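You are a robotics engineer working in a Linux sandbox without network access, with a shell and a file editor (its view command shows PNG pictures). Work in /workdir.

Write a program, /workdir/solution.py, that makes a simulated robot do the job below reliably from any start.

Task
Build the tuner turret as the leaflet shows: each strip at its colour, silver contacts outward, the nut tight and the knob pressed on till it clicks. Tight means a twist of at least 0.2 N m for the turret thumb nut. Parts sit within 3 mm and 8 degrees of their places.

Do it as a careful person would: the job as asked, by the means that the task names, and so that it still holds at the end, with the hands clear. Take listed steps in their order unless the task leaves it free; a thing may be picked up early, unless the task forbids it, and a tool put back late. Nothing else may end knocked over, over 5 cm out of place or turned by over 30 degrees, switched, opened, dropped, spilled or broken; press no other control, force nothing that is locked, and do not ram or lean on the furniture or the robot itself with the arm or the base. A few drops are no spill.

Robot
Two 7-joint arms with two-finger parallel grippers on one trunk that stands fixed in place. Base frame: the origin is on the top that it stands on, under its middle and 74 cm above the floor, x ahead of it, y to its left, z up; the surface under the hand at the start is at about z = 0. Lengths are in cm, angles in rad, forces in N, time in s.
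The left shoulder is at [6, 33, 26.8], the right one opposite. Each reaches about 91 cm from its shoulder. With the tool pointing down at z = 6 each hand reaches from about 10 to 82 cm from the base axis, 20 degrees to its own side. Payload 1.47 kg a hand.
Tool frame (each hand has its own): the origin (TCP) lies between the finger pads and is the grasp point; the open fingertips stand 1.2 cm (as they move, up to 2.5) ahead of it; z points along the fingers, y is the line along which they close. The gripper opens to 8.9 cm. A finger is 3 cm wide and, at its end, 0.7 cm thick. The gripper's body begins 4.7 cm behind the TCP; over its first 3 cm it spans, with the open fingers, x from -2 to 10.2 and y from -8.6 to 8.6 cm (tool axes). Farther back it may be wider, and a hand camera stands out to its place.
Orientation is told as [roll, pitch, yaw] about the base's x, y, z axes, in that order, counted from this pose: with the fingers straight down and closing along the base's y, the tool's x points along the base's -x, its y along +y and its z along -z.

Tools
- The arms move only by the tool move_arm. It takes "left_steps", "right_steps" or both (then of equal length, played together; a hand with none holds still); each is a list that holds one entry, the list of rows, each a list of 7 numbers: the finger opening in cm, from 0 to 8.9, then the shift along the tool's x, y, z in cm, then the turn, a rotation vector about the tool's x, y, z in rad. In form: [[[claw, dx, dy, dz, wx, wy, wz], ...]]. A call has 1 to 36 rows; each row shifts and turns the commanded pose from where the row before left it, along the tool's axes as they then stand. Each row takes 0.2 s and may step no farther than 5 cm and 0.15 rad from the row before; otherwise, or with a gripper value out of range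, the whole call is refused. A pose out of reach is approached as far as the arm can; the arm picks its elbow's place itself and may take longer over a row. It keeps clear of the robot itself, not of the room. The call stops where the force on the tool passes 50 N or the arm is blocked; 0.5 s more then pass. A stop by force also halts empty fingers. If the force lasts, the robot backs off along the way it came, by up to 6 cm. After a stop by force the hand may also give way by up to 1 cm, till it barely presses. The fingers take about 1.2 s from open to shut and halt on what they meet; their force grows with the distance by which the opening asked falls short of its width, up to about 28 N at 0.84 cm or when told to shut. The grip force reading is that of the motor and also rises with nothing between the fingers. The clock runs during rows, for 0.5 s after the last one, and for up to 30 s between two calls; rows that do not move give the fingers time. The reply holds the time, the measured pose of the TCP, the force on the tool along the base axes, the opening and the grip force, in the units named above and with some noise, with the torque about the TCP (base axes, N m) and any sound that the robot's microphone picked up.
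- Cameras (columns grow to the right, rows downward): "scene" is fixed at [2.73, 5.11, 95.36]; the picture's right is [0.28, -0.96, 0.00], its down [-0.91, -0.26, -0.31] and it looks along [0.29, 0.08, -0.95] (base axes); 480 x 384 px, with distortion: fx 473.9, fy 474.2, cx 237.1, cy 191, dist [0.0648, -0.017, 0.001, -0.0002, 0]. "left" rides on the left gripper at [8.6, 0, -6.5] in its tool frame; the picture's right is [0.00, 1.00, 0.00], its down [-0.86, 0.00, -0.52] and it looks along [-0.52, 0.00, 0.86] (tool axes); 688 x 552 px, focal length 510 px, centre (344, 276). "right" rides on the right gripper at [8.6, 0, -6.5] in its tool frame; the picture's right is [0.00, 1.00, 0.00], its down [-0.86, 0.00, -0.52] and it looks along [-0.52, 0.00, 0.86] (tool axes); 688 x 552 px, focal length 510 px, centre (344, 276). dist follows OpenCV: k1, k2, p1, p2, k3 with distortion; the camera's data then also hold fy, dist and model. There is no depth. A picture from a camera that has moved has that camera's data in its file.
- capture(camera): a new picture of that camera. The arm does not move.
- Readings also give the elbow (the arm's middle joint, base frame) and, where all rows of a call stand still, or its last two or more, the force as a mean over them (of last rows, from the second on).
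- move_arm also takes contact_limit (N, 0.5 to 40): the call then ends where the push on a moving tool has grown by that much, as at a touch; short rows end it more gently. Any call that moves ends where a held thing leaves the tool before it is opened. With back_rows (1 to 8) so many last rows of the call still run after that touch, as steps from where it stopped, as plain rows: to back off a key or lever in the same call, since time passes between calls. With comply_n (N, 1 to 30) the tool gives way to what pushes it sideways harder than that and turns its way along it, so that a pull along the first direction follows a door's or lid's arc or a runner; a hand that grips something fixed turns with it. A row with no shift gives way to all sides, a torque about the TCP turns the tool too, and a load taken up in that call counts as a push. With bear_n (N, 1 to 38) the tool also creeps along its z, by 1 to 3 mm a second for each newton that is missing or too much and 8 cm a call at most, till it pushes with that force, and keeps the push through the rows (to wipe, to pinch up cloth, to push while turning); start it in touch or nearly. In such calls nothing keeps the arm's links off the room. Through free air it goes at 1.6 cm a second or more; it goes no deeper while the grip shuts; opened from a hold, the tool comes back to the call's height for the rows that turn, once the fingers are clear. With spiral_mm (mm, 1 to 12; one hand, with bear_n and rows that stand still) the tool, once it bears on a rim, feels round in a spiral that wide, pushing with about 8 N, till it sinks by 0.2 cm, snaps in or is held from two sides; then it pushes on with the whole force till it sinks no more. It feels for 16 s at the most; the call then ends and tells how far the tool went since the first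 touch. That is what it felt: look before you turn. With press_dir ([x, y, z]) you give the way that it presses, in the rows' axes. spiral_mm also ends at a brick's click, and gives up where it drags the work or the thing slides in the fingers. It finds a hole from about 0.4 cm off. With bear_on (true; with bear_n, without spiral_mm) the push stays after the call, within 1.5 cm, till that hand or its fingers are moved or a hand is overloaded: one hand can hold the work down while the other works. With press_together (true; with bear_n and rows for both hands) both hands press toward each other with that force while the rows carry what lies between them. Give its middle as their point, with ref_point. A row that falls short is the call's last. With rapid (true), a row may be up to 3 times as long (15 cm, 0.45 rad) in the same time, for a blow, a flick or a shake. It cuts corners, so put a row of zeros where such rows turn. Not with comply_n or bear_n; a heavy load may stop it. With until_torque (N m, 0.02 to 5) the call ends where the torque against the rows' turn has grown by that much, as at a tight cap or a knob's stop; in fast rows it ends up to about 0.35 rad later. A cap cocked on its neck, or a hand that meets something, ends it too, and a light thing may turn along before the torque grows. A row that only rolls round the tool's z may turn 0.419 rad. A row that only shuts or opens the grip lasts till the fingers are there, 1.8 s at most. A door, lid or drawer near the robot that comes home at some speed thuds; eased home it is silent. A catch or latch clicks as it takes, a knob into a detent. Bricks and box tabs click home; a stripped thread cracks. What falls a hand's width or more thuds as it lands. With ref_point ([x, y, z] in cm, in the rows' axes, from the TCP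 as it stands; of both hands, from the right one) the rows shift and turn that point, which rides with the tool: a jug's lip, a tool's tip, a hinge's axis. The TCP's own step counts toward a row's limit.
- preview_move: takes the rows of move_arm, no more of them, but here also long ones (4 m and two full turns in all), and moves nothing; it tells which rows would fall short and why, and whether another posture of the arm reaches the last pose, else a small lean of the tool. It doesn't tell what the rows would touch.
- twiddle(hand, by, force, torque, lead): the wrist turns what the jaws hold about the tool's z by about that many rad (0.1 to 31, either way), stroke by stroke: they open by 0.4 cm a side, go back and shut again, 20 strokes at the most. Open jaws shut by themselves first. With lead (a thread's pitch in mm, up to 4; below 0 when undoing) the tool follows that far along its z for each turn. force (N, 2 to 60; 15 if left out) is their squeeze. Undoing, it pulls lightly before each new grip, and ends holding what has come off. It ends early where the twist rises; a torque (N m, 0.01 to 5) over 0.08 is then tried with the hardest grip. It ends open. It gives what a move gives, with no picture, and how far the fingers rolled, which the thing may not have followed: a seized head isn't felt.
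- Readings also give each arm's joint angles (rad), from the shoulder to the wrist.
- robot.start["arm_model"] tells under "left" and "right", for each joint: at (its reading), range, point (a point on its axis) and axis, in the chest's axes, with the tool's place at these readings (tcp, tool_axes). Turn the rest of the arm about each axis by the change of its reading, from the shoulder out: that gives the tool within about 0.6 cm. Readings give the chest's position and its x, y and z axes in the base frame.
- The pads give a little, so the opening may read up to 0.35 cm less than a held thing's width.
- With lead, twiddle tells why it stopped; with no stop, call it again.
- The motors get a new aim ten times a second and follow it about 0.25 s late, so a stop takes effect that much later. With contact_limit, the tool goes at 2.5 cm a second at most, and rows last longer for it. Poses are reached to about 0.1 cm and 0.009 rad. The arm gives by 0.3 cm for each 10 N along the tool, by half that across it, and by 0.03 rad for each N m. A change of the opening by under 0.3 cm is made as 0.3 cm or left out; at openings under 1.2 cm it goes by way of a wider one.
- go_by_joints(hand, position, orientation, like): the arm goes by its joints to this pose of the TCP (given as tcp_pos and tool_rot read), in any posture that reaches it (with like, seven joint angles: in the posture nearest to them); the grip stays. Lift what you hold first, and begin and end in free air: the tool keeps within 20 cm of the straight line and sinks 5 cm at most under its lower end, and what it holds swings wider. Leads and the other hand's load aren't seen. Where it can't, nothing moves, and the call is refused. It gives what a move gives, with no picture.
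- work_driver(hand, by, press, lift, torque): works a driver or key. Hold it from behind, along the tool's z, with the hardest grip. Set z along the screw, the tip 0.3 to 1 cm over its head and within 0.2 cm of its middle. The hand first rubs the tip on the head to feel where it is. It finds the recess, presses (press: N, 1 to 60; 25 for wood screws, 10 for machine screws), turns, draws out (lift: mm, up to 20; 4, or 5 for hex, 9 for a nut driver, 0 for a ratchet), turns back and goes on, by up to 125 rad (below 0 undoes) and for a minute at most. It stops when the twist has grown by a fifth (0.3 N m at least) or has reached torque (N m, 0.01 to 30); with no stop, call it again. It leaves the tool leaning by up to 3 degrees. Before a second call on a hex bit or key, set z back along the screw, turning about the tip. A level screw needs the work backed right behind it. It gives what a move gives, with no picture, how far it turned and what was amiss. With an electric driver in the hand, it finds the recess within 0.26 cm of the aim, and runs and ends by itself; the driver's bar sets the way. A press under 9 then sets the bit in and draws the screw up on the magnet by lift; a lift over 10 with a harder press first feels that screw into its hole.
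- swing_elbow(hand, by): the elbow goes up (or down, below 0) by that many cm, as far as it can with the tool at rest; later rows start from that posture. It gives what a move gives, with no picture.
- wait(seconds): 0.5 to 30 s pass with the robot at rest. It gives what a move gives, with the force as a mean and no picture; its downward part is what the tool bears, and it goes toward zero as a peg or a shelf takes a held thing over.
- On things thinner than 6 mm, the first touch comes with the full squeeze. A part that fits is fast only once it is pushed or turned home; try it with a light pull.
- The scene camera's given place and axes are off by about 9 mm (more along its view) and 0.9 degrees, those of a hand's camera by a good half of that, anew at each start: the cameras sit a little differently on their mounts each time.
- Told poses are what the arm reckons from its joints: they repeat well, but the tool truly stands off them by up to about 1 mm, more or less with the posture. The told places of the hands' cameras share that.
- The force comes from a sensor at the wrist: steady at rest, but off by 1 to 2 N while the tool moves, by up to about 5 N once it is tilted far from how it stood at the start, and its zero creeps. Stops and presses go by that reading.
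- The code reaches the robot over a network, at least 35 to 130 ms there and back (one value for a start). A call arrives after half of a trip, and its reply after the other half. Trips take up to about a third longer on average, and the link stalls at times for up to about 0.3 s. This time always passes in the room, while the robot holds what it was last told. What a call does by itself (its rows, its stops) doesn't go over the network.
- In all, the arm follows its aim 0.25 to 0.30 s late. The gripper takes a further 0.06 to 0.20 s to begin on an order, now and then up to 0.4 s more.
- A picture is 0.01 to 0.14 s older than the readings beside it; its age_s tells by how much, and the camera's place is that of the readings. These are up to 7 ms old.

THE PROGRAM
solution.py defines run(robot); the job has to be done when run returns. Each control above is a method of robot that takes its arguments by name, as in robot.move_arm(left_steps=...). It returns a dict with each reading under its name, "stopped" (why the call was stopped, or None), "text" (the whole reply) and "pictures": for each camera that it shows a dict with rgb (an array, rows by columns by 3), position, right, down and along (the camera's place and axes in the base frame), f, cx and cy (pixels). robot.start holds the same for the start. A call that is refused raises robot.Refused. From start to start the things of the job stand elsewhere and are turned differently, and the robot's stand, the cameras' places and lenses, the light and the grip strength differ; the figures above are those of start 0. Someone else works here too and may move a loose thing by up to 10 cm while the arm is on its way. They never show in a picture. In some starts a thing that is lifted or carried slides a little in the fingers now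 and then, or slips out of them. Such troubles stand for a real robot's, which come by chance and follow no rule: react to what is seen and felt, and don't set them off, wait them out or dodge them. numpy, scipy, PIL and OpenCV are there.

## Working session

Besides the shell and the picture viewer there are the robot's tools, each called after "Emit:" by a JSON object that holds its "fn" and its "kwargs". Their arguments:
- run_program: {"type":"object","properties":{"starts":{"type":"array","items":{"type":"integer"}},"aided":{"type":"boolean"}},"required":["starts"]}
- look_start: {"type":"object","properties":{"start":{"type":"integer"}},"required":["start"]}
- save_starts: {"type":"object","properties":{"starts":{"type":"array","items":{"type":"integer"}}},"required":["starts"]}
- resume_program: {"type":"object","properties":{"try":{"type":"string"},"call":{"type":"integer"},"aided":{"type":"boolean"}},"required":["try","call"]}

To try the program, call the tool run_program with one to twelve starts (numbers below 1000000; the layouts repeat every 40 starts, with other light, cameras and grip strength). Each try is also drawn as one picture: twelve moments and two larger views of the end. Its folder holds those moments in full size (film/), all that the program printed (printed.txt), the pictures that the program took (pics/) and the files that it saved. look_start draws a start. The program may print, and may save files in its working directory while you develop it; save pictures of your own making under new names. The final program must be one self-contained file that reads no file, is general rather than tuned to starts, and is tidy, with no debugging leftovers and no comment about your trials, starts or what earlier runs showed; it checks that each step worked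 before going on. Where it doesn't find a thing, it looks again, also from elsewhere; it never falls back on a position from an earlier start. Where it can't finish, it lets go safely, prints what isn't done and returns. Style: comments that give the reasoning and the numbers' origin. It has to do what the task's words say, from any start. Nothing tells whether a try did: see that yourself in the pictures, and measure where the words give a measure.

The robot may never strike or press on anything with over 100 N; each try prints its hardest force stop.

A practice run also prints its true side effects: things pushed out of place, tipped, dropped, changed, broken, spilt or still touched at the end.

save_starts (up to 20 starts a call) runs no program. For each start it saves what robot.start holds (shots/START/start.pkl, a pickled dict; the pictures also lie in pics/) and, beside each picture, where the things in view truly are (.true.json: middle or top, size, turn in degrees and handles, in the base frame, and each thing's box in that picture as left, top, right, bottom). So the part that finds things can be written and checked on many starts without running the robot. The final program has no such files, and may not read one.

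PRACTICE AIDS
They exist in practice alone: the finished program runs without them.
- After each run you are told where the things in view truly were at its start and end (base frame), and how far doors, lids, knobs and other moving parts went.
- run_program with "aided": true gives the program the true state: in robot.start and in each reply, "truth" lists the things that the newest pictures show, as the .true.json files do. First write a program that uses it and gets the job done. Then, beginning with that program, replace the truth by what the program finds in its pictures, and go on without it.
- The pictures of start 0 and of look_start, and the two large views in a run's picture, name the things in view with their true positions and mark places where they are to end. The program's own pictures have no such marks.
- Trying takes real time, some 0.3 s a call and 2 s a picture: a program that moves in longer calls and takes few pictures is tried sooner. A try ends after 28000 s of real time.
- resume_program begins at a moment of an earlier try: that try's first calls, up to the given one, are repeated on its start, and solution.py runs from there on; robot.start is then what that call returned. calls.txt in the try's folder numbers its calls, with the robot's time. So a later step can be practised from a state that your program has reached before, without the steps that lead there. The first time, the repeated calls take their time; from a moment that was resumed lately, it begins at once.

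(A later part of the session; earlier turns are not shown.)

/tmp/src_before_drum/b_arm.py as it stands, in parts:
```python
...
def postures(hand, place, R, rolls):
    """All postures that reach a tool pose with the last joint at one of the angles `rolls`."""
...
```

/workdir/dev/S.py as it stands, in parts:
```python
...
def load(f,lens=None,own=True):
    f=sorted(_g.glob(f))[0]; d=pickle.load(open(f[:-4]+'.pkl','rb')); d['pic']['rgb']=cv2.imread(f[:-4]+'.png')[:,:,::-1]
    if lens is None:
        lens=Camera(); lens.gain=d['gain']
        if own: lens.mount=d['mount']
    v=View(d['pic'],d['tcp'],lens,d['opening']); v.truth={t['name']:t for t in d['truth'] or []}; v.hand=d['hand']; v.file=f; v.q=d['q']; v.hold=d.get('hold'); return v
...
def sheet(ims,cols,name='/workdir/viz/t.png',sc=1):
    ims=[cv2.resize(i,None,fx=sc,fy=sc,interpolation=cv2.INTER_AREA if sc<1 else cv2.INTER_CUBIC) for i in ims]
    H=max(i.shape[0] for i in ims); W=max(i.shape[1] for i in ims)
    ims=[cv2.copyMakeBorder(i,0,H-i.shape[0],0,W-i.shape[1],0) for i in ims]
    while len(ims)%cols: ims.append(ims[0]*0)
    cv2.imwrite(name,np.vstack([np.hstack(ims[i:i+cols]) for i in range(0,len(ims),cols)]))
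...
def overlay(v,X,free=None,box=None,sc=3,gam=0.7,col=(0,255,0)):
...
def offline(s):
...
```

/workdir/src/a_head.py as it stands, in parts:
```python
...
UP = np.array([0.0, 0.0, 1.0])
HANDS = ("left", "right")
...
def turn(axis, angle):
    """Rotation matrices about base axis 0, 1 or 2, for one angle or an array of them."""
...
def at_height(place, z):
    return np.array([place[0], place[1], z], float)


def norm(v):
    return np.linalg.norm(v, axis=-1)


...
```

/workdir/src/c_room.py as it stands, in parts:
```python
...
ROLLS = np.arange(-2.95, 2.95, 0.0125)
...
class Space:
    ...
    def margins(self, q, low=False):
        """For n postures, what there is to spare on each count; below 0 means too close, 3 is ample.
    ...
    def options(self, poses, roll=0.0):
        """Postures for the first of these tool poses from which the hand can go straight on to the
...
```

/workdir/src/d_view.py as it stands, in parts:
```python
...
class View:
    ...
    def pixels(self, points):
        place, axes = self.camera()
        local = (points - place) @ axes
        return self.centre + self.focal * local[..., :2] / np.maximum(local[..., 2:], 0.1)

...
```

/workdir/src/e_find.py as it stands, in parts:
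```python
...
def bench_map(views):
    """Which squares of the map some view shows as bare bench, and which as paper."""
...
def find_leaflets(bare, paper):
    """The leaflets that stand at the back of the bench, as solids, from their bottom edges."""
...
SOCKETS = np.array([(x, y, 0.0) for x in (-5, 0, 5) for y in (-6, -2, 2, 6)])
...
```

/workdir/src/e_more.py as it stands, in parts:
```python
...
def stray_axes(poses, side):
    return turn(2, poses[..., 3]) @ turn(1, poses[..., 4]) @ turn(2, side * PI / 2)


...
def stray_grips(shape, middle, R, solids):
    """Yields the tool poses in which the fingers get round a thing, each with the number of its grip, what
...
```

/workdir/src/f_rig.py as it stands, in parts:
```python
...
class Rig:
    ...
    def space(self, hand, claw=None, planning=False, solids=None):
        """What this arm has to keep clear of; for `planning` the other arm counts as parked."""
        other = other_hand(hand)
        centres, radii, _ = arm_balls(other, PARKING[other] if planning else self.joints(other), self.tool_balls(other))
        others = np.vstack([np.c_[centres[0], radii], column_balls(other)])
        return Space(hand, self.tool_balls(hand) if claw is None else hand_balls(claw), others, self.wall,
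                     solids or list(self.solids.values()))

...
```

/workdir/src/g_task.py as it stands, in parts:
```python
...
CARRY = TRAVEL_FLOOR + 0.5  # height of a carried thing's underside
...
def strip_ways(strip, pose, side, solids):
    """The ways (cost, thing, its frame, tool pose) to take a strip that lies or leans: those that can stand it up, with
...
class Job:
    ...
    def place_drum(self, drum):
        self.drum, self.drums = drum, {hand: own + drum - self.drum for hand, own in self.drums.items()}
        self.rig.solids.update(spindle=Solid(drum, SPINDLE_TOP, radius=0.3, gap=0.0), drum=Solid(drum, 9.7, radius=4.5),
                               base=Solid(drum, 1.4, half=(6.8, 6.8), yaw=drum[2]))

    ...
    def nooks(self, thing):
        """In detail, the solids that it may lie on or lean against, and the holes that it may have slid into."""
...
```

```bash
cd /workdir; cat src/e_more.py
```

```text
# ---------------------------------------------------------------------------------------------
# A thing that has slipped out of the fingers may lie or lean anywhere, or have fallen into a hole.
# ---------------------------------------------------------------------------------------------

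# What it may lie on: the bench, the block's top and its side, and the drum's base.
GROUNDS = np.array([(100, 118, 99), (165, 128, 86), (70, 57, 34), (185, 177, 155)])
LAMPS = np.array([1.05, 1.0, 0.93])
SHADE, GLARE = np.array(list(product(np.geomspace(0.3, 1.2, 7), (0, 10, 22, 36, 54, 78)))).T[..., None]
CLOUD = np.random.default_rng(0).uniform(-1, 1, (500, 3))
SHAFT = 0.25                # a strip's shaft has its middle this far ahead of the head's

# `pose` is x, y and z of the middle, then yaw and tilt; `side` counts quarter turns about the thing's own axis.
Sighting = namedtuple("Sighting", "score pose side hole")
Hole = namedtuple("Hole", "place yaw rim")
# A point that the fingers can take, the direction they close in, the width there, and how far down the thing they may go.
Grip = namedtuple("Grip", "point across width floor", defaults=[-np.inf])


def box_edges(low, high):
    corners = [np.where(corner, high, low) for corner in product((0, 1), repeat=3)]
    return joined(*(line(a, b, int(norm(b - a) / 0.4)) for a, b in product(corners, corners) if (a != b).sum() == 1 == (a < b).sum()))


class StripShape:
    """A strip about its middle."""

    # Head, neck, board, foot and coil, each from its low to its high corner; all but the coil have the strip's colour.
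    boxes = np.array([[(-0.6, -0.6, 2.0), (0.6, 0.6, 3.4)], [(-0.1, -0.6, 1.4), (0.6, 0.6, 2.0)],
                      [(0.3, -0.6, -2.6), (0.6, 0.6, 1.4)], [(-0.1, -0.57, -3.38), (0.55, 0.57, -2.6)],
                      [(-0.05, -0.21, -2.6), (0.3, 0.21, 1.4)]])
    core = np.array([(0, 0, 2.7), (SHAFT, 0, 0), (SHAFT, 0, -2.4)])
    # For each side, the tilts and heights of the middle with which it rests on a flat. With its contacts up, its foot droops.
    rests = [((0.0, 3.4), (1.5, 0.41) if side == 2 else (PI / 2, 0.6)) for side in range(4)]
    # By the head, the middle or the foot, or end to end.
    grips = [Grip(point, np.eye(3)[axis], width) for point, axis, width in (
        ((0, 0, 2.7), 1, 1.2), ((0, 0, 2.7), 0, 1.2), ((0.2, 0, -0.4), 1, 1.2), ((0.3, 0, -0.4), 0, 0.7),
        ((0.2, 0, -2.9), 1, 1.15), ((0.25, 0, -2.9), 0, 0.7), ((0.2, 0, 0), 2, 6.8))]
    leans, skews = np.radians([0, 7, -7, 15, -15, 30, -30, 45, -45]), (0, 0.35, -0.35)

    def __init__(self, strip):
        self.colours = [COLOURS[STRIPS[strip.slot]]]
        self.rivals = [rgb for rgb in COLOURS.values() if rgb not in self.colours]
        self.lines = joined(*(box_edges(*box) for box in self.boxes[:4]),
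                            *(line((0.1, y, -2.6), (0.1, y, 1.4), 12) for y in (-0.22, 0.22)),
                            *(placed(circle(0.12, 0, 4), [0.66, 0, z], turn(1, PI / 2)) for z in np.linspace(-2.25, 0.65, 6)))

    def edges(self, sight):
        return self.lines

    def entries(self, points, sight, shrink):
        """How far behind each point the line of sight enters each piece."""
        ends = (self.boxes + [[shrink], [-shrink]] - points[:, None, None]) / (sight + 1e-9)
        enter, leave = ends.min(2).max(-1), ends.max(2).min(-1)
        return np.where(enter < leave, enter, np.inf)

    @staticmethod
    def guesses(heads, agreed, solids):
        """Yields the poses and sides of the likeliest sticks that start at one of these patches of the colour."""
        heads = (heads[:80, None] + np.outer([-0.4, 0, 0.4], UP)).reshape(-1, 3)
        angles = np.array([(yaw, tilt) for tilt in np.arange(12) * PI / 18
                           for yaw in np.linspace(0, 2 * PI, int(60 * np.sin(tilt)) + 1, endpoint=False)])
        ways = (turn(2, angles[:, 0]) @ turn(1, angles[:, 1]))[:, :, 2]
        sticks = heads[:, None, None] - ways[:, None] * np.linspace(0, 5.6, 10)[:, None]
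        scores = (agreed(sticks, 0.1, 0.15) * (clearance(sticks, solids) > 0.15)).mean(-1)
        middles = heads[:, None] - 2.7 * ways
        for _ in range(8):
            i, j = np.unravel_index(scores.argmax(), scores.shape)
            yaw, tilt = angles[j]
            yield from product((np.r_[middles[i, j], yaw, tilt], np.r_[middles[i, j], yaw + PI, PI - tilt]), range(4))
            scores[norm(middles - middles[i, j]) < 1.2] = 0


class PartShape:
    """A round part about its middle."""

    core, rivals = np.zeros((1, 3)), []
    leans, skews = np.radians([0, 15, -15, 30, -30, -34, 45, 55, 60, 65]), (0,)

    def __init__(self, part):
        half = part.height / 2
        self.colours, self.body = part.colours, np.array(part.body) - [0, half, half]
        rims = {(part.radius, z) for z in part.body[0][1:]} | {*part.circles, (0.43, 0)}
        self.rims = joined(*(circle(radius, z - half, 24) for radius, z in sorted(rims)))
        # On its side the knob rests on its skirt and its top's edge; the discs don't stay on edge.
        side = (1.73, 1.62) if part is KNOB else (PI / 2, part.radius)
        self.rests = [[(0.0, half), side, (PI, half)]]
        self.grips = [Grip((0, 0, (low + high) / 2), heading(yaw), 2 * radius, max(self.body[:k, 2], default=-np.inf) + 0.1)
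                      for k, (radius, low, high) in enumerate(self.body) for yaw in np.arange(6) * PI / 6]
        if part is STAR:                    # the pads meet the tips of its teeth
            self.grips[:6] = [grip._replace(width=4.3) for grip in self.grips[:6]]

    def edges(self, sight):
        """Its rims, and the flanks that stand out against the ground along this line of sight."""
        aside = np.cross(UP, sight) / (norm(sight[:2]) + 1e-9)
        return joined(self.rims, *(line(side * radius * aside + low * UP, side * radius * aside + high * UP,
                                        int(10 * (high - low) * norm(sight[:2]) / norm(sight) / radius))
                                   for radius, low, high in self.body for side in (1, -1)))

    def entries(self, points, sight, shrink):
        """How far behind each point the line of sight enters each piece."""
        radius, low, high = (self.body + [-shrink, shrink, -shrink]).T
        square = sight[:2] @ sight[:2] + 1e-9
        nearest = -points[:, :2] @ sight[:2, None] / square
        inside = radius ** 2 - norm(points[:, :2] + nearest * sight[:2])[:, None] ** 2
        chord, ends = np.sqrt(np.maximum(inside, 0) / square), (np.array([low, high])[:, None] - points[:, 2:]) / (sight[2] + 1e-9)
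        enter, leave = np.maximum(nearest - chord, ends.min(0)), np.minimum(nearest + chord, ends.max(0))
        return np.where(enter < leave, enter, np.inf)

    def guesses(self, patches, agreed, solids):
        """Yields the ways in which it may rest at the best patches of its colour on the bench, and at the best elsewhere."""
        levels = flat_under(patches, solids)
        low = (levels == 0) & (patches[:, 2] < 3)
        for group in (np.c_[patches, levels][low], np.c_[patches, levels][~low]):
            for _ in range(6):
                for (*patch, level), (tilt, height) in product(group[:1], self.rests[0]):
                    middle = at_height(patch, level + height) if patch[2] < level + 3 else patch
                    yield from ((np.r_[middle, yaw, tilt], 0) for yaw in np.arange(8 if 0 < tilt < PI else 1) * PI / 4)
                group = group[norm(group - group[:1]) > 1.5]


def shape_of(thing):
    return StripShape(thing) if isinstance(thing, Strip) else PartShape(thing)


def stray_axes(poses, side):
    return turn(2, poses[..., 3]) @ turn(1, poses[..., 4]) @ turn(2, side * PI / 2)


def clearance(points, solids):
    return np.min([points[..., 2]] + [solid.distance(points) for solid in solids], 0)


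def flat_under(points, solids):
    """The height of the bench, or of the low solid on it, under these points."""
    return np.max([solid.top * (solid.distance(points * [1, 1, 0]) < 0) for solid in solids if solid.top <= BLOCK_TOP], 0)


def likeness(view, shape):
    """For each pixel, the chance that it shows one of the shape's colours, in some shade and glare, and no other."""
    def traits(rgb):
        return np.concatenate([hue(rgb) / 0.05, np.log(rgb.mean(-1, keepdims=True) + 20) / 0.15], -1).astype(np.float32)

    def misfit(rgb, gloss):
        looks = traits(SHADE * rgb + gloss * GLARE * LAMPS)
        rarity = ((np.log(SHADE / 0.8) / 0.6) ** 2 + (GLARE / 50) ** 2)[:, 0].astype(np.float32)
        return (norm(looks) ** 2 + rarity - 2 * seen @ looks.T).min(-1) + norm(seen) ** 2

    seen = traits(view.image)
    own = np.min([misfit(rgb * LAMPS, 1.0) for rgb in shape.colours], 0)
    rivals = np.min([misfit(ground, 0.4) for ground in GROUNDS] + [misfit(rgb * LAMPS, 1.0) + 3 for rgb in shape.rivals], 0)
    chance = expit((np.minimum(rivals, 14) - own) / 2) * (view.fingers == 0)
    chance[[0, -1]] = chance[:, [0, -1]] = 0
    return chance.astype(np.float32)


def find_stray(views, thing, near, reach, solids, holes):
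    """The best Sighting within `reach` of `near`, or in one of the holes. Below 1.3 it is none."""
    # On the plate the star sinks into its own shadow, and only its teeth stand out.
    if thing is STAR and np.median([fit_star(view, holes[0].place)[1] for view in views]) > 0.5:
        return Sighting(2.0, np.r_[holes[0].place + STAR.height / 2 * UP, 0, 0], 0, holes[0])
    shape, rng = shape_of(thing), np.random.default_rng(0)
    chances, cloud = [likeness(view, shape) for view in views], CLOUD * (np.array([thing.radius, thing.radius, thing.height / 2]) + 0.55)

    screens = [solid for solid in solids if solid.radius > 4 and solid.distance(near) < reach + 12]

    def agreed(points, blur, spread):
        """How much all views show patches of the colour at these points that are no wider than the thing."""
        values = []
        for view, chance in zip(views, chances):
            cm = view.focal / norm(view.camera()[0] - near)
            grown, wide = (np.ones((2 * int(r * cm) + 1,) * 2, np.uint8) for r in (spread, thing.radius + 0.3 + blur + spread))
            chance = cv2.dilate(cv2.GaussianBlur(chance, (0, 0), blur * cm), grown)
            values.append(view.sample(view.pixels(points), np.sqrt(cv2.morphologyEx(chance, cv2.MORPH_TOPHAT, wide))))
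        return 0.6 * np.mean(values, 0) + 0.4 * np.min(values, 0)

    def fits(poses, side, edge_weight, rim=-np.inf):
        """How well the colour (up to 1) and the edges (up to their weight) above the height `rim` fit in each view, at nearly equal poses."""
        mean, turned, scores = poses.mean(0), stray_axes(poses, side).swapaxes(1, 2), []
        R = stray_axes(mean, side)
        probes = cloud[mean[2] + cloud @ R[2] > rim]
        for view, chance in zip(views, chances):
            sight = mean[:3] - view.camera()[0]
            if rim < 0 and (clearance(mean[:3] - np.linspace(0.05, 0.35, 12)[:, None] * sight, screens) < -0.2).any():
                scores.append(np.full(len(poses), 0.35 * (1 + edge_weight)))    # out of sight, which speaks neither for nor against
                continue
            enter = shape.entries(probes, sight @ R, 0.0)
            coloured = np.isfinite(enter.min(1)) & (enter.argmin(1) < 4)
            weights = (coloured - coloured.mean()) / (coloured.var() + 1e-3) / len(probes)
            scores.append(view.sample(view.pixels(probes @ turned + poses[:, None, :3]), chance) @ weights)
            if edge_weight:
                points, tangents = shape.edges(sight @ R)
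                free = (shape.entries(points, sight @ R, 0.04).min(1) > 0) & (mean[2] + points @ R[2] > rim)
                pixels, normals = edge_pixels(view, points[free] @ turned + poses[:, None, :3], tangents[free] @ turned)
                slope = norm(view.sample(pixels + normals) - view.sample(pixels - normals))
                scores[-1] += edge_weight * (view.shows(pixels) * slope / (slope + 15)).mean(1)
        return np.array(scores)

    def rate(poses, side, hole, edge_weight):
        """Poses that nearly rest on a flat are made to do so. They count more, as do those in a hole; those
        inside a solid or where the fingers found nothing count less."""
        if hole:
            return fits(poses, side, edge_weight, hole.rim + 0.3) + 0.1
        level, resting = flat_under(poses[:, :3], solids), False
        for tilt, height in shape.rests[side]:
            close = (np.abs(poses[:, 4] - tilt) < 0.12) & (np.abs(poses[:, 2] - level - height) < 0.35)
            poses[close, 2], poses[close, 4] = level[close] + height, tilt
            resting = resting | close
        core = shape.core @ stray_axes(poses, side).swapaxes(1, 2) + poses[:, None, :3]
        sunk = np.clip(0.25 - clearance(core, solids), 0, 0.25).sum(1)
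        missed = sum(norm(poses[:, :3] - miss) < 1 for miss in thing.misses)
        return fits(poses, side, edge_weight) + 0.1 * resting - sunk - 0.2 * missed

    def improved(sighting, spread, edge_weight):
        _, pose, side, hole = sighting
        freedom = [0.3, 0.3, 0, 0, 0] if hole else [1, 1, 1.5, 0.3 / max(abs(np.sin(pose[4])), 0.15), 0.4]
        poses = pose + spread * rng.normal(size=(120, 5)) * freedom
        best = poses[np.argsort(-rate(poses, side, hole, edge_weight).mean(0))[:6]].mean(0, keepdims=True)
        return Sighting(rate(best, side, hole, edge_weight).mean(), best[0], side, hole)

    def distinct(sightings):
        marks = [np.r_[s.pose[:3], stray_axes(s.pose, s.side)[:, 2], s.side, bool(s.hole)] for s in sightings]
        return [s for k, s in enumerate(sightings) if all(norm(marks[k] - mark) > 0.25 for mark in marks[:k])]

    cells = grid(reach, 0.3)[:, :, None] + at_height(near, 0) + np.arange(0.3, max(solid.top for solid in solids if solid.top < 16) + 1, 0.3)[:, None] * UP
    patches = agreed(cells, thing.radius / 2, 0.0)
    peaks = (patches == maximum_filter(patches, 3)) & (patches > 0.1)
    patches = cells[peaks][np.argsort(-patches[peaks])]
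    size = max(thing.height, 2 * thing.radius)                  # it can't be farther than this from what bears it
    bearers = [solid.top * (solid.distance(patches * [1, 1, 0]) < size) for solid in solids if solid.top < LEAFLET_TOP]
    patches = patches[(clearance(patches, solids) > 0.2) & (patches[:, 2] < np.max(bearers, 0) + size)]
    tries = [Sighting(0, pose, side, None) for pose, side in (shape.guesses(patches, agreed, solids) if len(patches) else ())]
    tries += [Sighting(0, np.r_[hole.place + thing.height / 2 * UP, hole.yaw, 0], 0, hole) for hole in holes]
    # The colour draws a pose in from afar, and the edges make it exact.
    for spread, edge_weight, kept in ((0.35, 0, 32), (0.25, 0, 20), (0.18, 0.5, 12), (0.14, 1, 8), (0.1, 1.5, 6),
                                      (0.07, 2, 4), (0.05, 2, 4), (0.03, 2, 4)):
        tries = distinct(sorted((improved(sighting, spread, edge_weight) for sighting in tries), key=lambda s: -s.score))[:kept]
    log("stray tries", [(round(float(s.score), 2), s.side, s.pose.round(2).tolist(), bool(s.hole)) for s in tries[:3]])
    return tries[0]


# How far a grip's point may lie off the pads' middle line and behind their tips, and the share of a strip's head that they then miss.
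BITES = np.array(list(product(np.linspace(-1.5, 1.5, 11), [0], (0.8, 0.55, 0.42, 0.33, 0.24, 0.15))))
BITE_LACKS = 1 - np.minimum((2.2 - np.abs(BITES[:, 0])) / 1.6, 1) * (BITES[:, 2] + 0.6) / 1.4 + 0.02 * np.abs(BITES[:, 0])


def finger_points(opening):
    """Points all over both fingers' pads and their backing, in the tool's frame."""
    one = np.array(list(product(np.linspace(-1.5, 1.5, 5), (0, 0.7), range(5))) + list(product((-0.9, 0, 0.9), (1.4,), range(1, 5))))
    one = one * [1, 1, -1] + [0, opening / 2, reach_of_tips(opening)]
    return np.vstack([one, one * [1, -1, 1]])


def stray_grips(shape, middle, R, solids):
    """Yields the tool poses in which the fingers get round a thing, each with the number of its grip, what
    its bite lacks, and by how much the pads are out of true with the thing."""
    solids = [solid for solid in solids if solid.distance(middle) < 12]
    for (number, grip), sign, lean, skew in product(enumerate(shape.grips), (1, -1), shape.leans, shape.skews):
        y = sign * R @ grip.across
        if abs(y[2]) > 0.6 or (skew and grip.across[2]):
            continue
        z = (y * y[2] - UP) / np.sqrt(1 - y[2] ** 2)
        axes = rotation(skew * R[:, 2]) @ np.c_[np.cross(y, z), y, z] @ turn(1, lean)
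        places = middle + R @ grip.point + (BITES - [0, 0, reach_of_tips(grip.width)]) @ axes.T
        fingers = places[:, None] + np.vstack([finger_points(grip.width), finger_points(grip.width + 1.0)]) @ axes.T
        free = (clearance(fingers, solids) > 0.12) & ((fingers - middle) @ R[:, 2] > grip.floor)
        lacks = np.where(free.all(1), BITE_LACKS, np.inf)
        if np.isfinite(lacks.min()):
            yield (places[lacks.argmin()], axes), number, lacks.min(), abs(skew)
```

```bash
cd /workdir; cat > /tmp/l3.py <<'E'
exec(open('/workdir/dev/S.py').read())
vs=[load(f'/workdir/runs/044_start154/v{k:03d}*.pkl') for k in (31,32,33,36,37,38)]
P=np.array([[31.1,10.8,1.8]])
sheet([overlay(v,P,box=(*v.pixels(P)[0],130),sc=500) for v in vs],3)
E
python /tmp/l3.py; cat src/f_rig.py
```

```text
# ---------------------------------------------------------------------------------------------
# The robot, with its commanded poses and what is known of the room.
# ---------------------------------------------------------------------------------------------

# An idle arm stands tall with its hand high in front; the left one leans away from the wall.
PARKING = {"left": np.array([-1.57, 0.25, 1.4, 0.7, 0.0, 1.3, 0.0]),
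           "right": np.array([-0.1, -0.4, 0.0, 1.3, 0.0, 1.8, 0.0])}
LEG = np.array([0.45] * 6 + [1.0])      # over longer legs the robot may pick another posture than the one asked for
STILL = [0.0] * 6
AWKWARD = 4.0               # the cost of a tight posture or of turning the wrist over; plain moves cost 1 to 3

# A posture in which an arm may arrive at a pose; `choice` tells the caller which of its wishes that is.
Stop = namedtuple("Stop", "cost hand posture pose choice")


class Trouble(Exception):
    """A step didn't work out."""


class Setback(Trouble):
    """A step failed in a way that a new look and a new try may mend."""


class Slip(Setback):
    """A held thing is gone; `place` is where its underside was due by then."""

    def __init__(self, thing, place, how="slipped out of the fingers"):
        super().__init__(f"the {thing.name} {how}")
        self.place = place


def toil(start, goal):
    """The cost of going from one posture to others. Turning the wrist over swings the hand wide."""
    return norm((goal - start) * JOINT_WEIGHT) + AWKWARD * (goal[..., 5] * start[5] < 0)


class Rig:
    def __init__(self, robot):
        self.robot, self.now = robot, robot.start
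        self.aim = {hand: self.pose(hand) for hand in HANDS}
        self.claw = {hand: min(8.9, self.opening(hand)) for hand in HANDS}
        self.holds = {}                     # what each hand carries
        self.lens = {hand: Camera() for hand in HANDS}
        self.parked = set()
        self.shunned = []                   # stops from which the hand didn't get down to a thing
        self.busy = "left"                  # the hand that travelled last
        self.way_up = UP                    # and the way by which it has to leave the work, for 1 cm up
        self.wall = None
        # Until the leaflet is found, all the room in which it may stand counts as taken.
        self.solids = {"leaflet": Solid((75, 0), LEAFLET_TOP, half=(38, 150), lean=0.4, gap=1.0)}

    def pose(self, hand):
        roll, pitch, yaw = self.now[hand + "_tool_rot"]
        return np.array(self.now[hand + "_tcp_pos"], float), tool_axes(yaw, pitch, roll)

    def joints(self, hand):
        return np.array(self.now[hand + "_joint angles"]) * SIGN[hand]

    def opening(self, hand):
        return self.now[hand + "_opening"]

    def call(self, control, **arguments):
        """Works one of the robot's controls, and notices when a held thing is gone."""
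        self.now = getattr(self.robot, control)(**arguments)
        for hand, hold in list(self.holds.items()):
            if self.opening(hand) < hold.thing.width - 0.5:
                del self.holds[hand]
                self.aim[hand] = self.pose(hand)
                raise Slip(hold.thing, hold.underside(self.pose(hand)))
        return self.now

    def view(self, hand, picture):
        return View(picture, self.pose(hand)[0], self.lens[hand], self.opening(hand))

    def look(self, hand):
        """A picture, taken once the arm has settled so that the pose read belongs to it."""
        self.call("wait", seconds=0.5)
        reply = self.robot.capture(camera=hand)
        keep(self, hand, reply)
        return self.view(hand, reply["pictures"][hand])

    # ----- Straight moves -----

    def rows(self, hand, rows, **options):
        """Plays rows and keeps track of the commanded pose, from which the next rows count."""
        self.parked.discard(hand)
        self.claw[hand] = rows[-1][0]
        reply = self.call("move_arm", **{hand + "_steps": [[[float(v) for v in row] for row in rows]]}, **options)
        place, R = self.aim[hand]
        for row in rows:
            place, R = place + R @ row[1:4], R @ rotation(row[4:])
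        self.aim[hand] = place, R
        if reply["stopped"] or "bear_n" in options or norm(self.pose(hand)[0] - place) > 0.5:
            self.aim[hand] = self.pose(hand)
        return reply

    def glide(self, hand, place, R=None, claw=None, step=3.0, **options):
        """Moves the tool along a straight line, in rows of `step` cm at most."""
        start, axes = self.aim[hand]
        shift = np.asarray(place, float) - start
        spin = np.zeros(3) if R is None else rotation_vector(axes.T @ R)
        count = int(np.clip(np.ceil(max(norm(shift) / step, norm(spin) / 0.12)), 1, 36))
        claw = self.claw[hand] if claw is None else claw
        return self.rows(hand, [[claw, *((axes @ rotation(spin * k / count)).T @ shift / count), *(spin / count)]
                                for k in range(count)], **options)

    def rise(self, hand):
        """Takes the hand up to where it and its load may travel."""
        place, R = self.aim[hand]
        balls = self.tool_balls(hand)
        lift = TRAVEL_FLOOR + 0.6 - (place[2] + balls[:, :3] @ R[2] - balls[:, 3]).min()
        if lift > 2.5:
            self.glide(hand, place + 2 * self.way_up, step=1.0)     # gently while it is between other things
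        if lift > 0.3:
            self.glide(hand, place + lift * self.way_up)
        self.way_up = UP

    def swivel(self, hand, angle):
        """Rolls the hand by this much, to the side with more room."""
        rolls = np.array([angle, -angle])
        spare = self.space(hand).margins(self.joints(hand) + rolls[:, None] * np.eye(7)[6], low=True).min(1)
        self.glide(hand, self.aim[hand][0], self.aim[hand][1] @ turn(2, rolls[spare.argmax()]))

    def grip(self, hand, claw):
        self.rows(hand, [[claw, *STILL]])
        return self.opening(hand)

    # ----- Ways through free air -----

    def tool_balls(self, hand):
        balls = hand_balls(min(8.9, self.opening(hand)))
        return np.vstack([balls, self.holds[hand].balls()]) if hand in self.holds else balls

    def space(self, hand, claw=None, planning=False, solids=None):
        """What this arm has to keep clear of; for `planning` the other arm counts as parked."""
        other = other_hand(hand)
        centres, radii, _ = arm_balls(other, PARKING[other] if planning else self.joints(other), self.tool_balls(other))
        others = np.vstack([np.c_[centres[0], radii], column_balls(other)])
        return Space(hand, self.tool_balls(hand) if claw is None else hand_balls(claw), others, self.wall,
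                     solids or list(self.solids.values()))

    def stops(self, hands, choices, claw=None, cost=0.0, roll=0.0, solids=None):
        """All postures that serve one of the choices; the less room they leave, the more they cost.

        Each choice is a list of tool poses: where to arrive, then where to go on to in straight lines."""
        found = []
        for hand in hands:
            space = self.space(hand, claw, True, solids)
            found += [Stop(cost + 0.4 * max(0, 3 - spare) + AWKWARD * (spare < 0.7), hand, q, poses[0], choice)
                      for choice, poses in choices.items() for q, spare in zip(*space.options(poses, roll)) if spare >= 0]
        return [stop._replace(cost=stop.cost + AWKWARD * sum(
            other.hand == stop.hand and norm(other.posture - stop.posture) < 0.9 for other in self.shunned)) for stop in found]

    def travel(self, tiers, claw=None):
        """Takes a hand to the best stop that it can get to, and returns that stop or None.

        `tiers` yields lists of stops; a later one is only worked out if nothing good came before."""
        def effort(stop):
            share = 1.0 if stop.hand in self.holds else 0.6
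            return stop.cost + share * toil(self.joints(stop.hand), stop.posture) + (other_hand(stop.hand) not in self.parked)

        def wrist(stop):
            return stop.pose[0] + stop.pose[1] @ [0, 0, -WRIST[2]]

        stops, tries = [], 20
        for tier in chain(tiers, [None]):
            stops += tier or []
            while stops and tries:
                stop = min(stops, key=effort)
                if tier is not None and stop.cost >= AWKWARD:
                    break
                self.park(other_hand(stop.hand))
                if claw is not None and abs(claw - self.claw[stop.hand]) > 0.01:
                    self.grip(stop.hand, claw)
                log("travel", stop.hand, round(stop.cost, 1), round(effort(stop), 1), stop.posture)
                self.busy, start = stop.hand, self.joints(stop.hand)
                if self.go(stop.hand, stop.posture, stop.pose):
                    return stop
                # What bars one posture is likely to bar all that have the wrist in about the same place.
                tries -= 1
                stops = [s._replace(cost=s.cost + 1.0 * (s.hand == stop.hand and norm(wrist(s) - wrist(stop)) < 3)) for s in stops]
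                if self.now["stopped"] or norm(self.joints(stop.hand) - start) < 0.05:
                    stops = [s for s in stops if s.hand != stop.hand or norm(s.posture - stop.posture) > 0.5]
        return None

    def park(self, hand):
        for attempt in range(6):
            if hand in self.parked:
                return
            now = self.joints(hand)
            goal = np.r_[PARKING[hand][:6], np.clip(now[6], -2.5, 2.5) * (1 - attempt / 5)]
            if now[5] < 0 and attempt < 3:          # a wrist that is turned over may stay so
                goal[4:6] = 2.6 * np.sign(now[4]), -1.3
            if self.go(hand, goal, tool_pose(hand, goal)):
                self.parked.add(hand)
        if hand not in self.parked:
            raise Trouble(f"the {hand} arm can't get out of the way")

    def go(self, hand, goal, goal_pose):
        """Goes to a posture, in legs so short that the robot keeps to the planned way."""
        way = self.space(hand).route(self.joints(hand), goal)
        if way is None:
            log("no route")
            return False
        self.parked.discard(hand)
        legs = [q for a, b in zip(way, way[1:]) for q in np.linspace(a, b, int(np.abs((b - a) / LEG).max()) + 2)[1:]]
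        return all(self.leg(hand, q, goal_pose if q is legs[-1] else tool_pose(hand, q)) for q in legs)

    def leg(self, hand, q, pose, halvings=2):
        """Tells whether the arm got to this posture. A leg that is refused is often taken in halves."""
        try:
            reply = self.call("go_by_joints", hand=hand, position=pose[0].tolist(),
                              orientation=tool_angles(pose[1]).tolist(), like=(q * SIGN[hand]).tolist())
        except self.robot.Refused as refusal:
            log("refused", hand, self.joints(hand), q, refusal)
            half = (self.joints(hand) + q) / 2
            return (halvings > 0 and self.leg(hand, half, tool_pose(hand, half), halvings - 1)
                    and self.leg(hand, q, pose, halvings - 1))
        self.aim[hand] = self.pose(hand) if reply["stopped"] else pose
        log("leg", hand, "off", np.abs(self.joints(hand) - q).max().round(2), pose[0], self.space(hand).margins(self.joints(hand))[0].min().round(1))
        if reply["stopped"] and hand in self.holds:
            self.grip(hand, 0.0)            # shows whether the load is still there
        # With the wrist straight, joints 5 and 7 trade angles freely; so the links' places are compared.
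        planned, reached = arm_balls(hand, np.array([q, self.joints(hand)]), hand_balls(0))[0]
        return not reply["stopped"] and norm(reached - planned).max() < 5
```

View /workdir/viz/t.png

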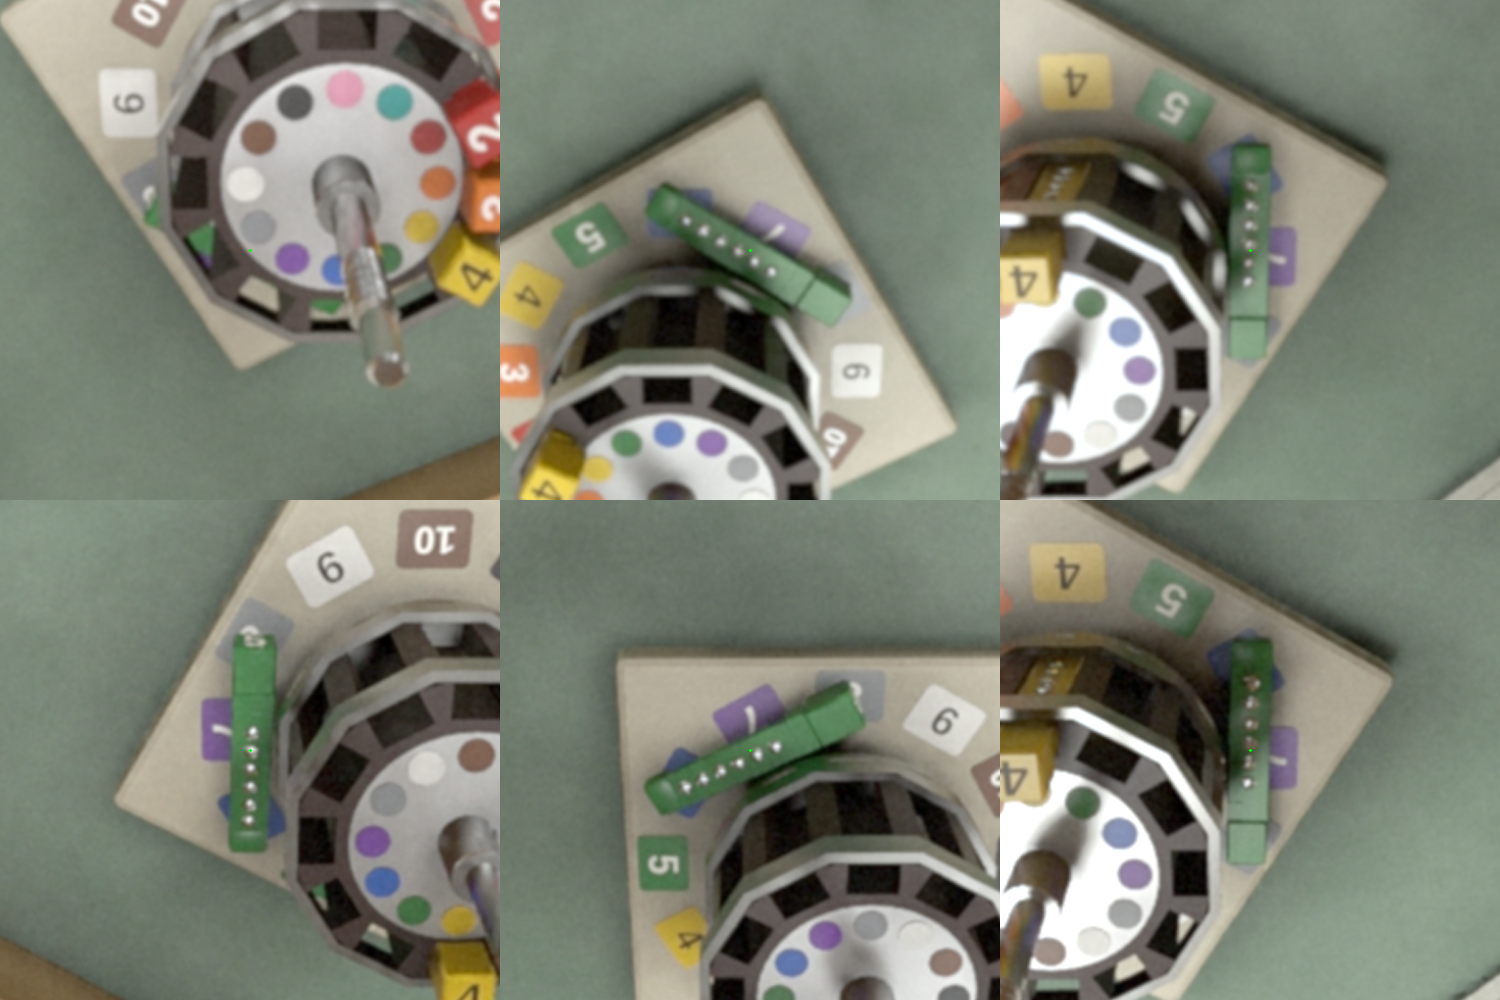

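```bash
cd /workdir; cat src/c_room.py | sed -n 1,18p; sed -n 51,163p src/c_room.py; sed -n 1,113p src/b_arm.py | grep -n "def hand_balls" -A32; grep -n "leaflets\|^wall" runs/044_start154/log.txt
```

```text
# ---------------------------------------------------------------------------------------------
# The room and the ways through it. The robot keeps clear of itself but not of the room, and its
# left elbow works a hand's width from a wall, so every posture and every way is checked here.
# ---------------------------------------------------------------------------------------------

MAST_BALLS = np.array(_balls(0, ((0, 0, 0), (0, 0, 2), 5.2), ((0, 0, 7), (0, 0, 7), 4.0),
                             ((-9, 0, 11), (3.5, 0, 11), 3.0), ((-1, 0, 14), (-16, 0, 72), 2.6),
                             ((-12, 0, 80), (-12, 0, 80), 10.0)))[:, 1:]
TRAVEL_FLOOR = 17.5         # between places all of the hand stays above the 16.2 cm spindle
# The back wall stands 66 cm or more ahead, and no work lies farther than 50 cm; nor any to the
# right of the right arm's elbow.
FARTHEST, RIGHTMOST = 61.0, -80.0
JOINT_WEIGHT = np.array([1.0, 1.0, 0.8, 0.8, 0.5, 0.5, 0.3])
# Under way the robot's elbow strays up to 0.1 rad from the plan; the first counts of Space.margins allow for that.
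UNDER_WAY = (2.5, 1.5, 0.0, 0.0, 1.0, 1.5, 0.8)
ROLLS = np.arange(-2.95, 2.95, 0.0125)


class Space:
    """What one arm has to keep clear of while the other stands still."""

    def __init__(self, hand, tool_balls, other_balls, wall, solids):
        self.hand, self.tool_balls, self.wall, self.solids = hand, tool_balls, wall, solids
        self.other, self.column = other_balls, column_balls(hand)
        link = np.r_[ARM_BALLS[:, 0], np.full(len(tool_balls), 6)]
        self.pairs = np.nonzero((link[None] - link[:, None] >= 3) | ((link[:, None] == 4) & (link[None] == 6)))
        # The robot refuses to bring its wrist within about 3 cm of its own upper arm, and its hand within 2.
        self.pair_gaps = np.where(link[self.pairs[0]] < 3, np.where(link[self.pairs[1]] < 6, 3.5, 2.2), 1.0)

    def margins(self, q, low=False):
        """For n postures, what there is to spare on each count; below 0 means too close, 3 is ample.

        `low` is for the straight moves down to the work, where the fingers go between things."""
        q = np.atleast_2d(q)
        centres, radii, link = arm_balls(self.hand, q, self.tool_balls)
        i, j = self.pairs
        outer = link >= 3
        bulky = outer & np.r_[np.ones(len(ARM_BALLS), bool), self.tool_balls[:, 2] < -3] if low else outer
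        lowest = (centres[..., 2] - radii)[:, bulky].min(1)
        # The robot itself lifts an elbow that is less than about 16 cm over its shoulder.
        origins = link_frames(self.hand, q)[0] - SHOULDER[self.hand]
        elbow, line = origins[:, 3], origins[:, 4] / norm(origins[:, 4])[:, None]
        along = (elbow * line).sum(1)
        highest = along * line[:, 2] + np.sqrt(np.maximum(0, (norm(elbow) ** 2 - along ** 2) * (1 - line[:, 2] ** 2)))
        to_wall = self.wall - centres[..., 1] - radii
        counts = [to_wall[:, link < 5].min(1) - 3.0, to_wall[:, link >= 5].min(1) - 1.5,
                  (np.minimum(FARTHEST - centres[..., 0], centres[..., 1] - RIGHTMOST) - radii).min(1),
                  (norm(centres[:, i] - centres[:, j]) - radii[i] - radii[j] - self.pair_gaps).min(1),
                  ball_gaps(centres[:, outer], radii[outer], np.vstack([self.column, MAST_BALLS])) - 1.0,
                  ball_gaps(centres[:, ~outer], radii[~outer], MAST_BALLS) - 2.0,
                  ball_gaps(centres, radii, self.other) - 3.7,          # the robot may refuse gaps of up to 4.4 cm
                  10 * (lowest - (1.0 if low else TRAVEL_FLOOR)),
                  15 * (np.minimum(q - JOINT_LOW, JOINT_HIGH - q).min(1) - 0.12),
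                  15 * (2.6 - np.abs(q[:, 0] + q[:, 2])),       # the forearm never swings round behind the robot
                  elbow[:, 2] - np.minimum(16.0, highest - 2.0)]
        counts += [4 * ((s.distance(centres[:, bulky]) - radii[bulky]).min(1) - s.gap) for s in self.solids]
        return np.stack(counts, 1)

    def options(self, poses, roll=0.0):
        """Postures for the first of these tool poses from which the hand can go straight on to the
        others and there turn its last joint by `roll`, with the least margin that each meets."""
        q = postures(self.hand, *poses[0], ROLLS)
        q = q[link_frames(self.hand, q)[0][:, 3, 2] > 28] if len(q) else q
        if not len(q):
            return q, np.zeros(0)
        q = q[np.unique(np.round(q / 0.2), axis=0, return_index=True)[1]]
        spare = self.margins(q).min(1)
        q, spare = q[spare > -1], spare[spare > -1]
        now = q
        for place, R in poses[1:]:
            after = postures(self.hand, place, R, ROLLS)
            if not len(after) or not len(q):
                return q[:0], spare[:0]
            # In move_arm the joints change as little as they can.
            change = norm(after[None] - now[:, None])
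            now = after[change.argmin(1)]
            spare = np.minimum(spare, np.minimum(self.margins(now, low=True).min(1), 10 * (1.0 - change.min(1))))
        for angle in np.arange(roll, 0, -0.4) if len(q) else ():
            spare = np.minimum(spare, self.margins(now + angle * np.eye(7)[6], low=True).min(1))
        return q, spare

    def route(self, start, goal):
        """Postures that lead from start to goal by straight, clear lines of the joints, or None."""
        ends = self.margins([start, goal])
        wanted = np.r_[UNDER_WAY, np.zeros(ends.shape[1] - len(UNDER_WAY))]

        def reach(a, b):
            """The last clear posture on the line from a to b."""
            q = np.linspace(a, b, int(np.abs((b - a) * JOINT_WEIGHT).max() / 0.04) + 2)
            # From a tight end the room has to grow, by 2 cm for each rad.
            grown = ends + 2.0 * np.sign(wanted) * norm((q[:, None] - [start, goal]) * JOINT_WEIGHT)[..., None]
            clear = (self.margins(q) >= np.minimum(grown.min(1), wanted) - 0.15).all(1)
            return b if clear.all() else q[max(0, clear.argmin() - 2)]

        if reach(start, goal) is goal:
            return [start, goal]
        rng = np.random.default_rng(int(1000 * abs(start.sum())))
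        trees = [[[start]], [[goal]]]           # two random trees; each node is its way from the root

        def grow(tree, aim):
            way = min(tree, key=lambda w: norm((w[-1] - aim) * JOINT_WEIGHT))
            end = reach(way[-1], aim)
            if end is aim or norm(end - way[-1]) > 0.1:
                tree.append(way + [end])
                return tree[-1]
            return way

        for attempt in range(800):
            aim = start + (goal - start) * rng.uniform() + rng.normal(size=7) * min(1.5, 0.3 + attempt / 60)
            near, far = trees[attempt % 2], trees[1 - attempt % 2]
            first = grow(near, np.clip(aim, JOINT_LOW, JOINT_HIGH))
            second = grow(far, first[-1])
            if second[-1] is first[-1]:
                break
        else:
            return None
        way = first + second[-2::-1]
        way = way[::-1] if attempt % 2 else way
        for _ in range(40):                     # cut corners
            if len(way) < 3:
                break
            i, j = np.sort(rng.choice(len(way) - 1, 2, replace=False))
            a, b = (way[k] + (way[k + 1] - way[k]) * rng.choice([0, rng.uniform(), 1]) for k in (i, j))
            if norm(b - a) > 0.05 and reach(a, b) is b:
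                way = way[:i + 1] + [a, b] + way[j + 1:]
                way = [q for k, q in enumerate(way) if k == 0 or norm(q - way[k - 1]) > 1e-9]
        short = [way[0]]
        while short[-1] is not way[-1]:         # and drop the stops that aren't needed
            k = next(k for k, q in enumerate(way) if q is short[-1])
            short.append(next((q for q in way[:k + 1:-1] if reach(short[-1], q) is q), way[k + 1]))
        return short
98:def hand_balls(opening):
99-    """Rows of (x, y, z, radius) in the tool's frame: housing, knuckles, fingers and camera."""
100-    w = opening / 2
101-    rows = [(-3.8, 0, -11, 2.2), (8.9, 0, -6.9, 2.3), (6, 0, -9.7, 1.5)]
102-    for s in (1, -1):
103-        rows += [(0, 2 * s, -13, 3.3), (0, 2.6 * s, -9.5, 3.0), (0, s * (w / 2 + 3), -7, 2.3),
104-                 (0, s * (w + 2.3), -4.3, 2.3), (0, s * (w + 0.7), -1.5, 1.7), (0, s * (w + 0.4), 0.9, 1.6)]
105-    return np.array(rows)
106-
107-
108-def arm_balls(hand, q, tool_balls):
109-    """Centres (n, m, 3), radii (m) and link numbers (m) of the arm with this outline of its tool."""
110-    balls = np.vstack([ARM_BALLS * [1, 1, 1 if hand == "left" else -1, 1, 1], np.c_[np.full(len(tool_balls), 6), tool_balls]])
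111-    link = balls[:, 0].astype(int)
112-    origins, axes = link_frames(hand, q)
113-    return origins[:, link] + np.einsum("nmij,mj->nmi", axes[:, link], balls[:, 1:4]), balls[:, 4], link
23:wall 53.4 53.4
28:leaflets [(array([65.73, 28.92,  0.  ]), array([15., 33.]), np.float64(-0.3))]
```

```bash
cd /workdir; cat dev/x_pdrop.py dev/x_drop.py dev/pd.sh; ls dev; cat /tmp/feas.py
```

```text
def run(robot):
    job=Job(robot); rig=job.rig; job.prepare()
    rng=np.random.default_rng(int(abs(sum(robot.start['right_tcp_pos']))*100+job.block[0]*1000))
    rise=rig.rise; fetch=job.fetch
    def dropping(part):
        kind=rng.choice(['rise','carry','spindle','tilt'],p=[0.2,0.35,0.15,0.3])
        h=rng.uniform(6,17) if kind=='rise' else 17.6
        def part_rise(hand):
            rig.rise=rise
            rig.glide(hand,rig.aim[hand][0]+2*rig.way_up,step=1.0); rig.glide(hand,rig.aim[hand][0]+(h-2)*rig.way_up); rig.way_up=UP
        rig.rise=part_rise
        try: hold=fetch(part)
        finally: rig.rise=rise
        job.fetch=fetch
        hand=hold.hand; share=0
        if kind=='carry':
            share=rng.uniform(0.1,1.0); go=rig.go
            def part_go(hand,goal,pose):
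                way=rig.space(hand).route(rig.joints(hand),goal)
                if way is None: return False
                q=way[0]+(way[1]-way[0])*share
                return go(hand,q,tool_pose(hand,q))
            rig.go=part_go
            try: job.carry(hold,*job.seats(part))
            finally: rig.go=go
        if kind=='spindle': job.carry(hold,*job.seats(part))
        if kind=='tilt':
            spot=job.free_spot(); tilt=rng.uniform(0.7,1.3)
            for t in (tilt,tilt/2,0):
                ch={}
                for yaw in YAWS:
                    R=tool_axes(yaw,t); ch[yaw]=[(spot+21*UP-R@hold.offset,R)]
                if rig.travel([rig.stops([hand],ch)]): break
        spot=hold.underside(rig.pose(hand)); del rig.holds[hand]
        rig.rows(hand,[[part.width+1,*(rng.normal(size=2)*0.1),0,*(rng.normal(size=3)*0.02)]])
        tag('drop'+part.name.split()[-1]); log('DROP',part.name,kind,'h',round(h,1),round(share,2),spot)
        v=rig.look(hand); t=truth_of(part,TRUTH); log('LIES',t and (t['centre'],t['tilt']),'drum',job.drum)
        raise Slip(part,spot)
    pickle.dump(dict(block=job.block,sockets=job.sockets,drum=job.drum,wall=rig.wall),open('job.pkl','wb'))
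    for thing in job.strips+PARTS:
        tag(thing.name)
        job.fetch=dropping if thing in PARTS else fetch
        try:
            job.fit(thing); log('FITTED',thing.name,rig.now['time_s'])
            if thing is NUT: job.tighten()
            if thing is KNOB: job.press_knob()
            job.done.append(thing)
        except Trouble as e:
            log('TROUBLE',e); print(thing.name,e)
            for hold in list(rig.holds.values()): del rig.holds[hold.hand]
            rig.grip(rig.busy,5.0); rig.rise(rig.busy)
        rig.shunned.clear()
    job.withdraw()
def run(robot):
    job=Job(robot); rig=job.rig; job.prepare()
    rng=np.random.default_rng(int(abs(sum(robot.start['right_tcp_pos']))*100+job.block[0]*1000)); odd=rng.integers(3)
    rise=rig.rise; fetch=job.fetch
    def dropping(strip):
        job.fetch=fetch
        h=rng.choice([rng.uniform(5,17),17.6],p=[0.6,0.4])
        def part_rise(hand):
            rig.glide(hand,rig.aim[hand][0]+2*UP,step=1.0); rig.glide(hand,rig.aim[hand][0]+(h-2)*UP)
        rig.rise=part_rise
        try: hold=fetch(strip)
        finally: rig.rise=rise
        hand=hold.hand; share=0
        if h>17.5:
            share=rng.uniform(0.1,1.0); go=rig.go
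            def part_go(hand,goal,pose):
                way=rig.space(hand).route(rig.joints(hand),goal)
                if way is None: return False
                q=way[0]+(way[1]-way[0])*share
                return go(hand,q,tool_pose(hand,q))
            rig.go=part_go
            try: job.carry(hold,*job.seats(strip))
            finally: rig.go=go
        spot=hold.underside(rig.pose(hand)); del rig.holds[hand]
        rig.rows(hand,[[2.2,*(rng.normal(size=2)*0.15),0,*(rng.normal(size=3)*0.02)]])
        tag('drop'+STRIPS[strip.slot]); log('DROP',strip.name,'h',round(h,1),round(share,2),spot)
        raise Slip(strip,spot)
    pickle.dump(dict(block=job.block,sockets=job.sockets,drum=job.drum,wall=rig.wall),open('job.pkl','wb'))
    for strip in job.strips:
        tag(strip.name)
        if strip.slot%3==odd: job.fetch=dropping
        try: job.fit(strip); log('FITTED',strip.name,rig.now['time_s'])
        except Trouble as e:
            log('TROUBLE',e); print(strip.name,e)
            for hold in list(rig.holds.values()): del rig.holds[hold.hand]
            rig.grip(rig.busy,3.0); rig.rise(rig.busy)
        job.done.append(strip); rig.shunned.clear()
#!/bin/bash
for d in "$@"; do echo "## $d"; grep -h "^DROP\|^LIES\|^STRAY\|^stray [lr]\|^SETBACK\|^TROUBLE\|^FITTED [^ ]*\( [a-z]*\)\? [0-9]\|^LOST" $d/log.txt | grep -v "FITTED.*strip" | sed 's/  */ /g; s/\[ /\[/g; s/np.float64//g' | cut -c1-170; done
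S.py
__pycache__
build.py
carve.py
carve2.py
crop.py
drops.sh
final.py
hooks.py
layouts.pkl
layouts.py
lib.py
m_drum.py
maps.py
mont.py
mount0R.pkl
par_drum.pkl
pd.sh
rep.sh
sub.py
tile.py
vis.py
vox.pkl
x_collect.py
x_drop.py
x_pcollect.py
x_pdrop.py
x_probe.py
x_stand.py
x_survey.py
exec(open('/workdir/dev/S.py').read())
def clutter(*a): return 0
import sys,time
for s in map(int,sys.argv[1:]):
    job=offline(s); out=[]
    for th in job.strips[::1]+PARTS:
        if th.place is None: out.append('?'); continue
        best=None
        for k,tier in enumerate(job.grasps(th,job.drums,*job.seats(th))):
            for st in tier:
                if best is None or st.cost<best[0]: best=(st.cost,k,st.hand[0])
            if best and best[0]<AWKWARD: break
        out.append('-' if best is None else (f'{best[2]}{best[1] or ""}'+('!' if best[0]>=AWKWARD else '')))
    print(s,job.drum[:2],list(job.drums),' '.join(out),flush=True)
```

```bash
cd /workdir; cat > /tmp/d1.py <<'E'
exec(open('/workdir/dev/S.py').read())
import time
job=offline(154); rig=job.rig
job.views=[load(f) for f in sorted(_g.glob('/workdir/runs/044_start154/v*_survey.pkl'))]
rig.solids.update({f"leaflet {k}": s for k,s in enumerate(find_leaflets(*bench_map(job.views)))})
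job.place_drum(job.drum); job.sockets=[int(norm((SOCKETS@turn(2,job.block[2]).T+at_height(job.block,0)-t.place)[:,:2]).argmin()) for t in job.strips]
job.done=job.strips[:3]; th=job.strips[3]
solids,holes=job.nooks(th)
pose=np.array([31.15,10.67,1.81,5.2,1.5]); side=2
print(job.drum)
standing,laying=strip_ways(th,pose,side,solids)
print(len(standing),len(laying))
for tool,grip,lack,skew in stray_grips(StripShape,pose[:3],stray_axes(pose,side),solids): print(grip,tool[0],tool[1][:,2],tool[1][:,0],round(lack,2),skew)
for cost,thing,frame,tool in laying:
    for hand in HANDS:
        poses=[(tool[0]+h*UP,tool[1]) for h in np.linspace(CARRY,0,4)]
        sp=rig.space(hand,thing.width+1,True,solids)
        q,spare=sp.options(poses)
        qq=postures(hand,*tool,ROLLS)
        m=sp.margins(qq,low=True) if len(qq) else None
        k=m.min(1).argmax() if m is not None else None
        print(hand,tool[1][:,2],spare.max(initial=-9).round(2),None if m is None else (m[k].min().round(2),m[k].argmin()))
E
python /tmp/d1.py
```

```text
Traceback (most recent call last):
  File "/tmp/d1.py", line 8, in <module>
    solids,holes=job.nooks(th)
                 ~~~~~~~~~^^^^
  File "/workdir/src/g_task.py", line 507, in nooks
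    solids.append(Solid(part.place, part.height, part.radius))
                  ~~~~~^^^^^^^^^^^^^^^^^^^^^^^^^^^^^^^^^^^^^^
  File "/workdir/src/c_room.py", line 25, in __init__
    self.place, self.top, self.radius, self.gap = at_height(place, 0), top, radius, gap
                                                  ~~~~~~~~~^^^^^^^^^^
  File "/workdir/src/a_head.py", line 51, in at_height
    return np.array([place[0], place[1], z], float)
                     ~~~~~^^^
TypeError: 'NoneType' object is not subscriptable
```

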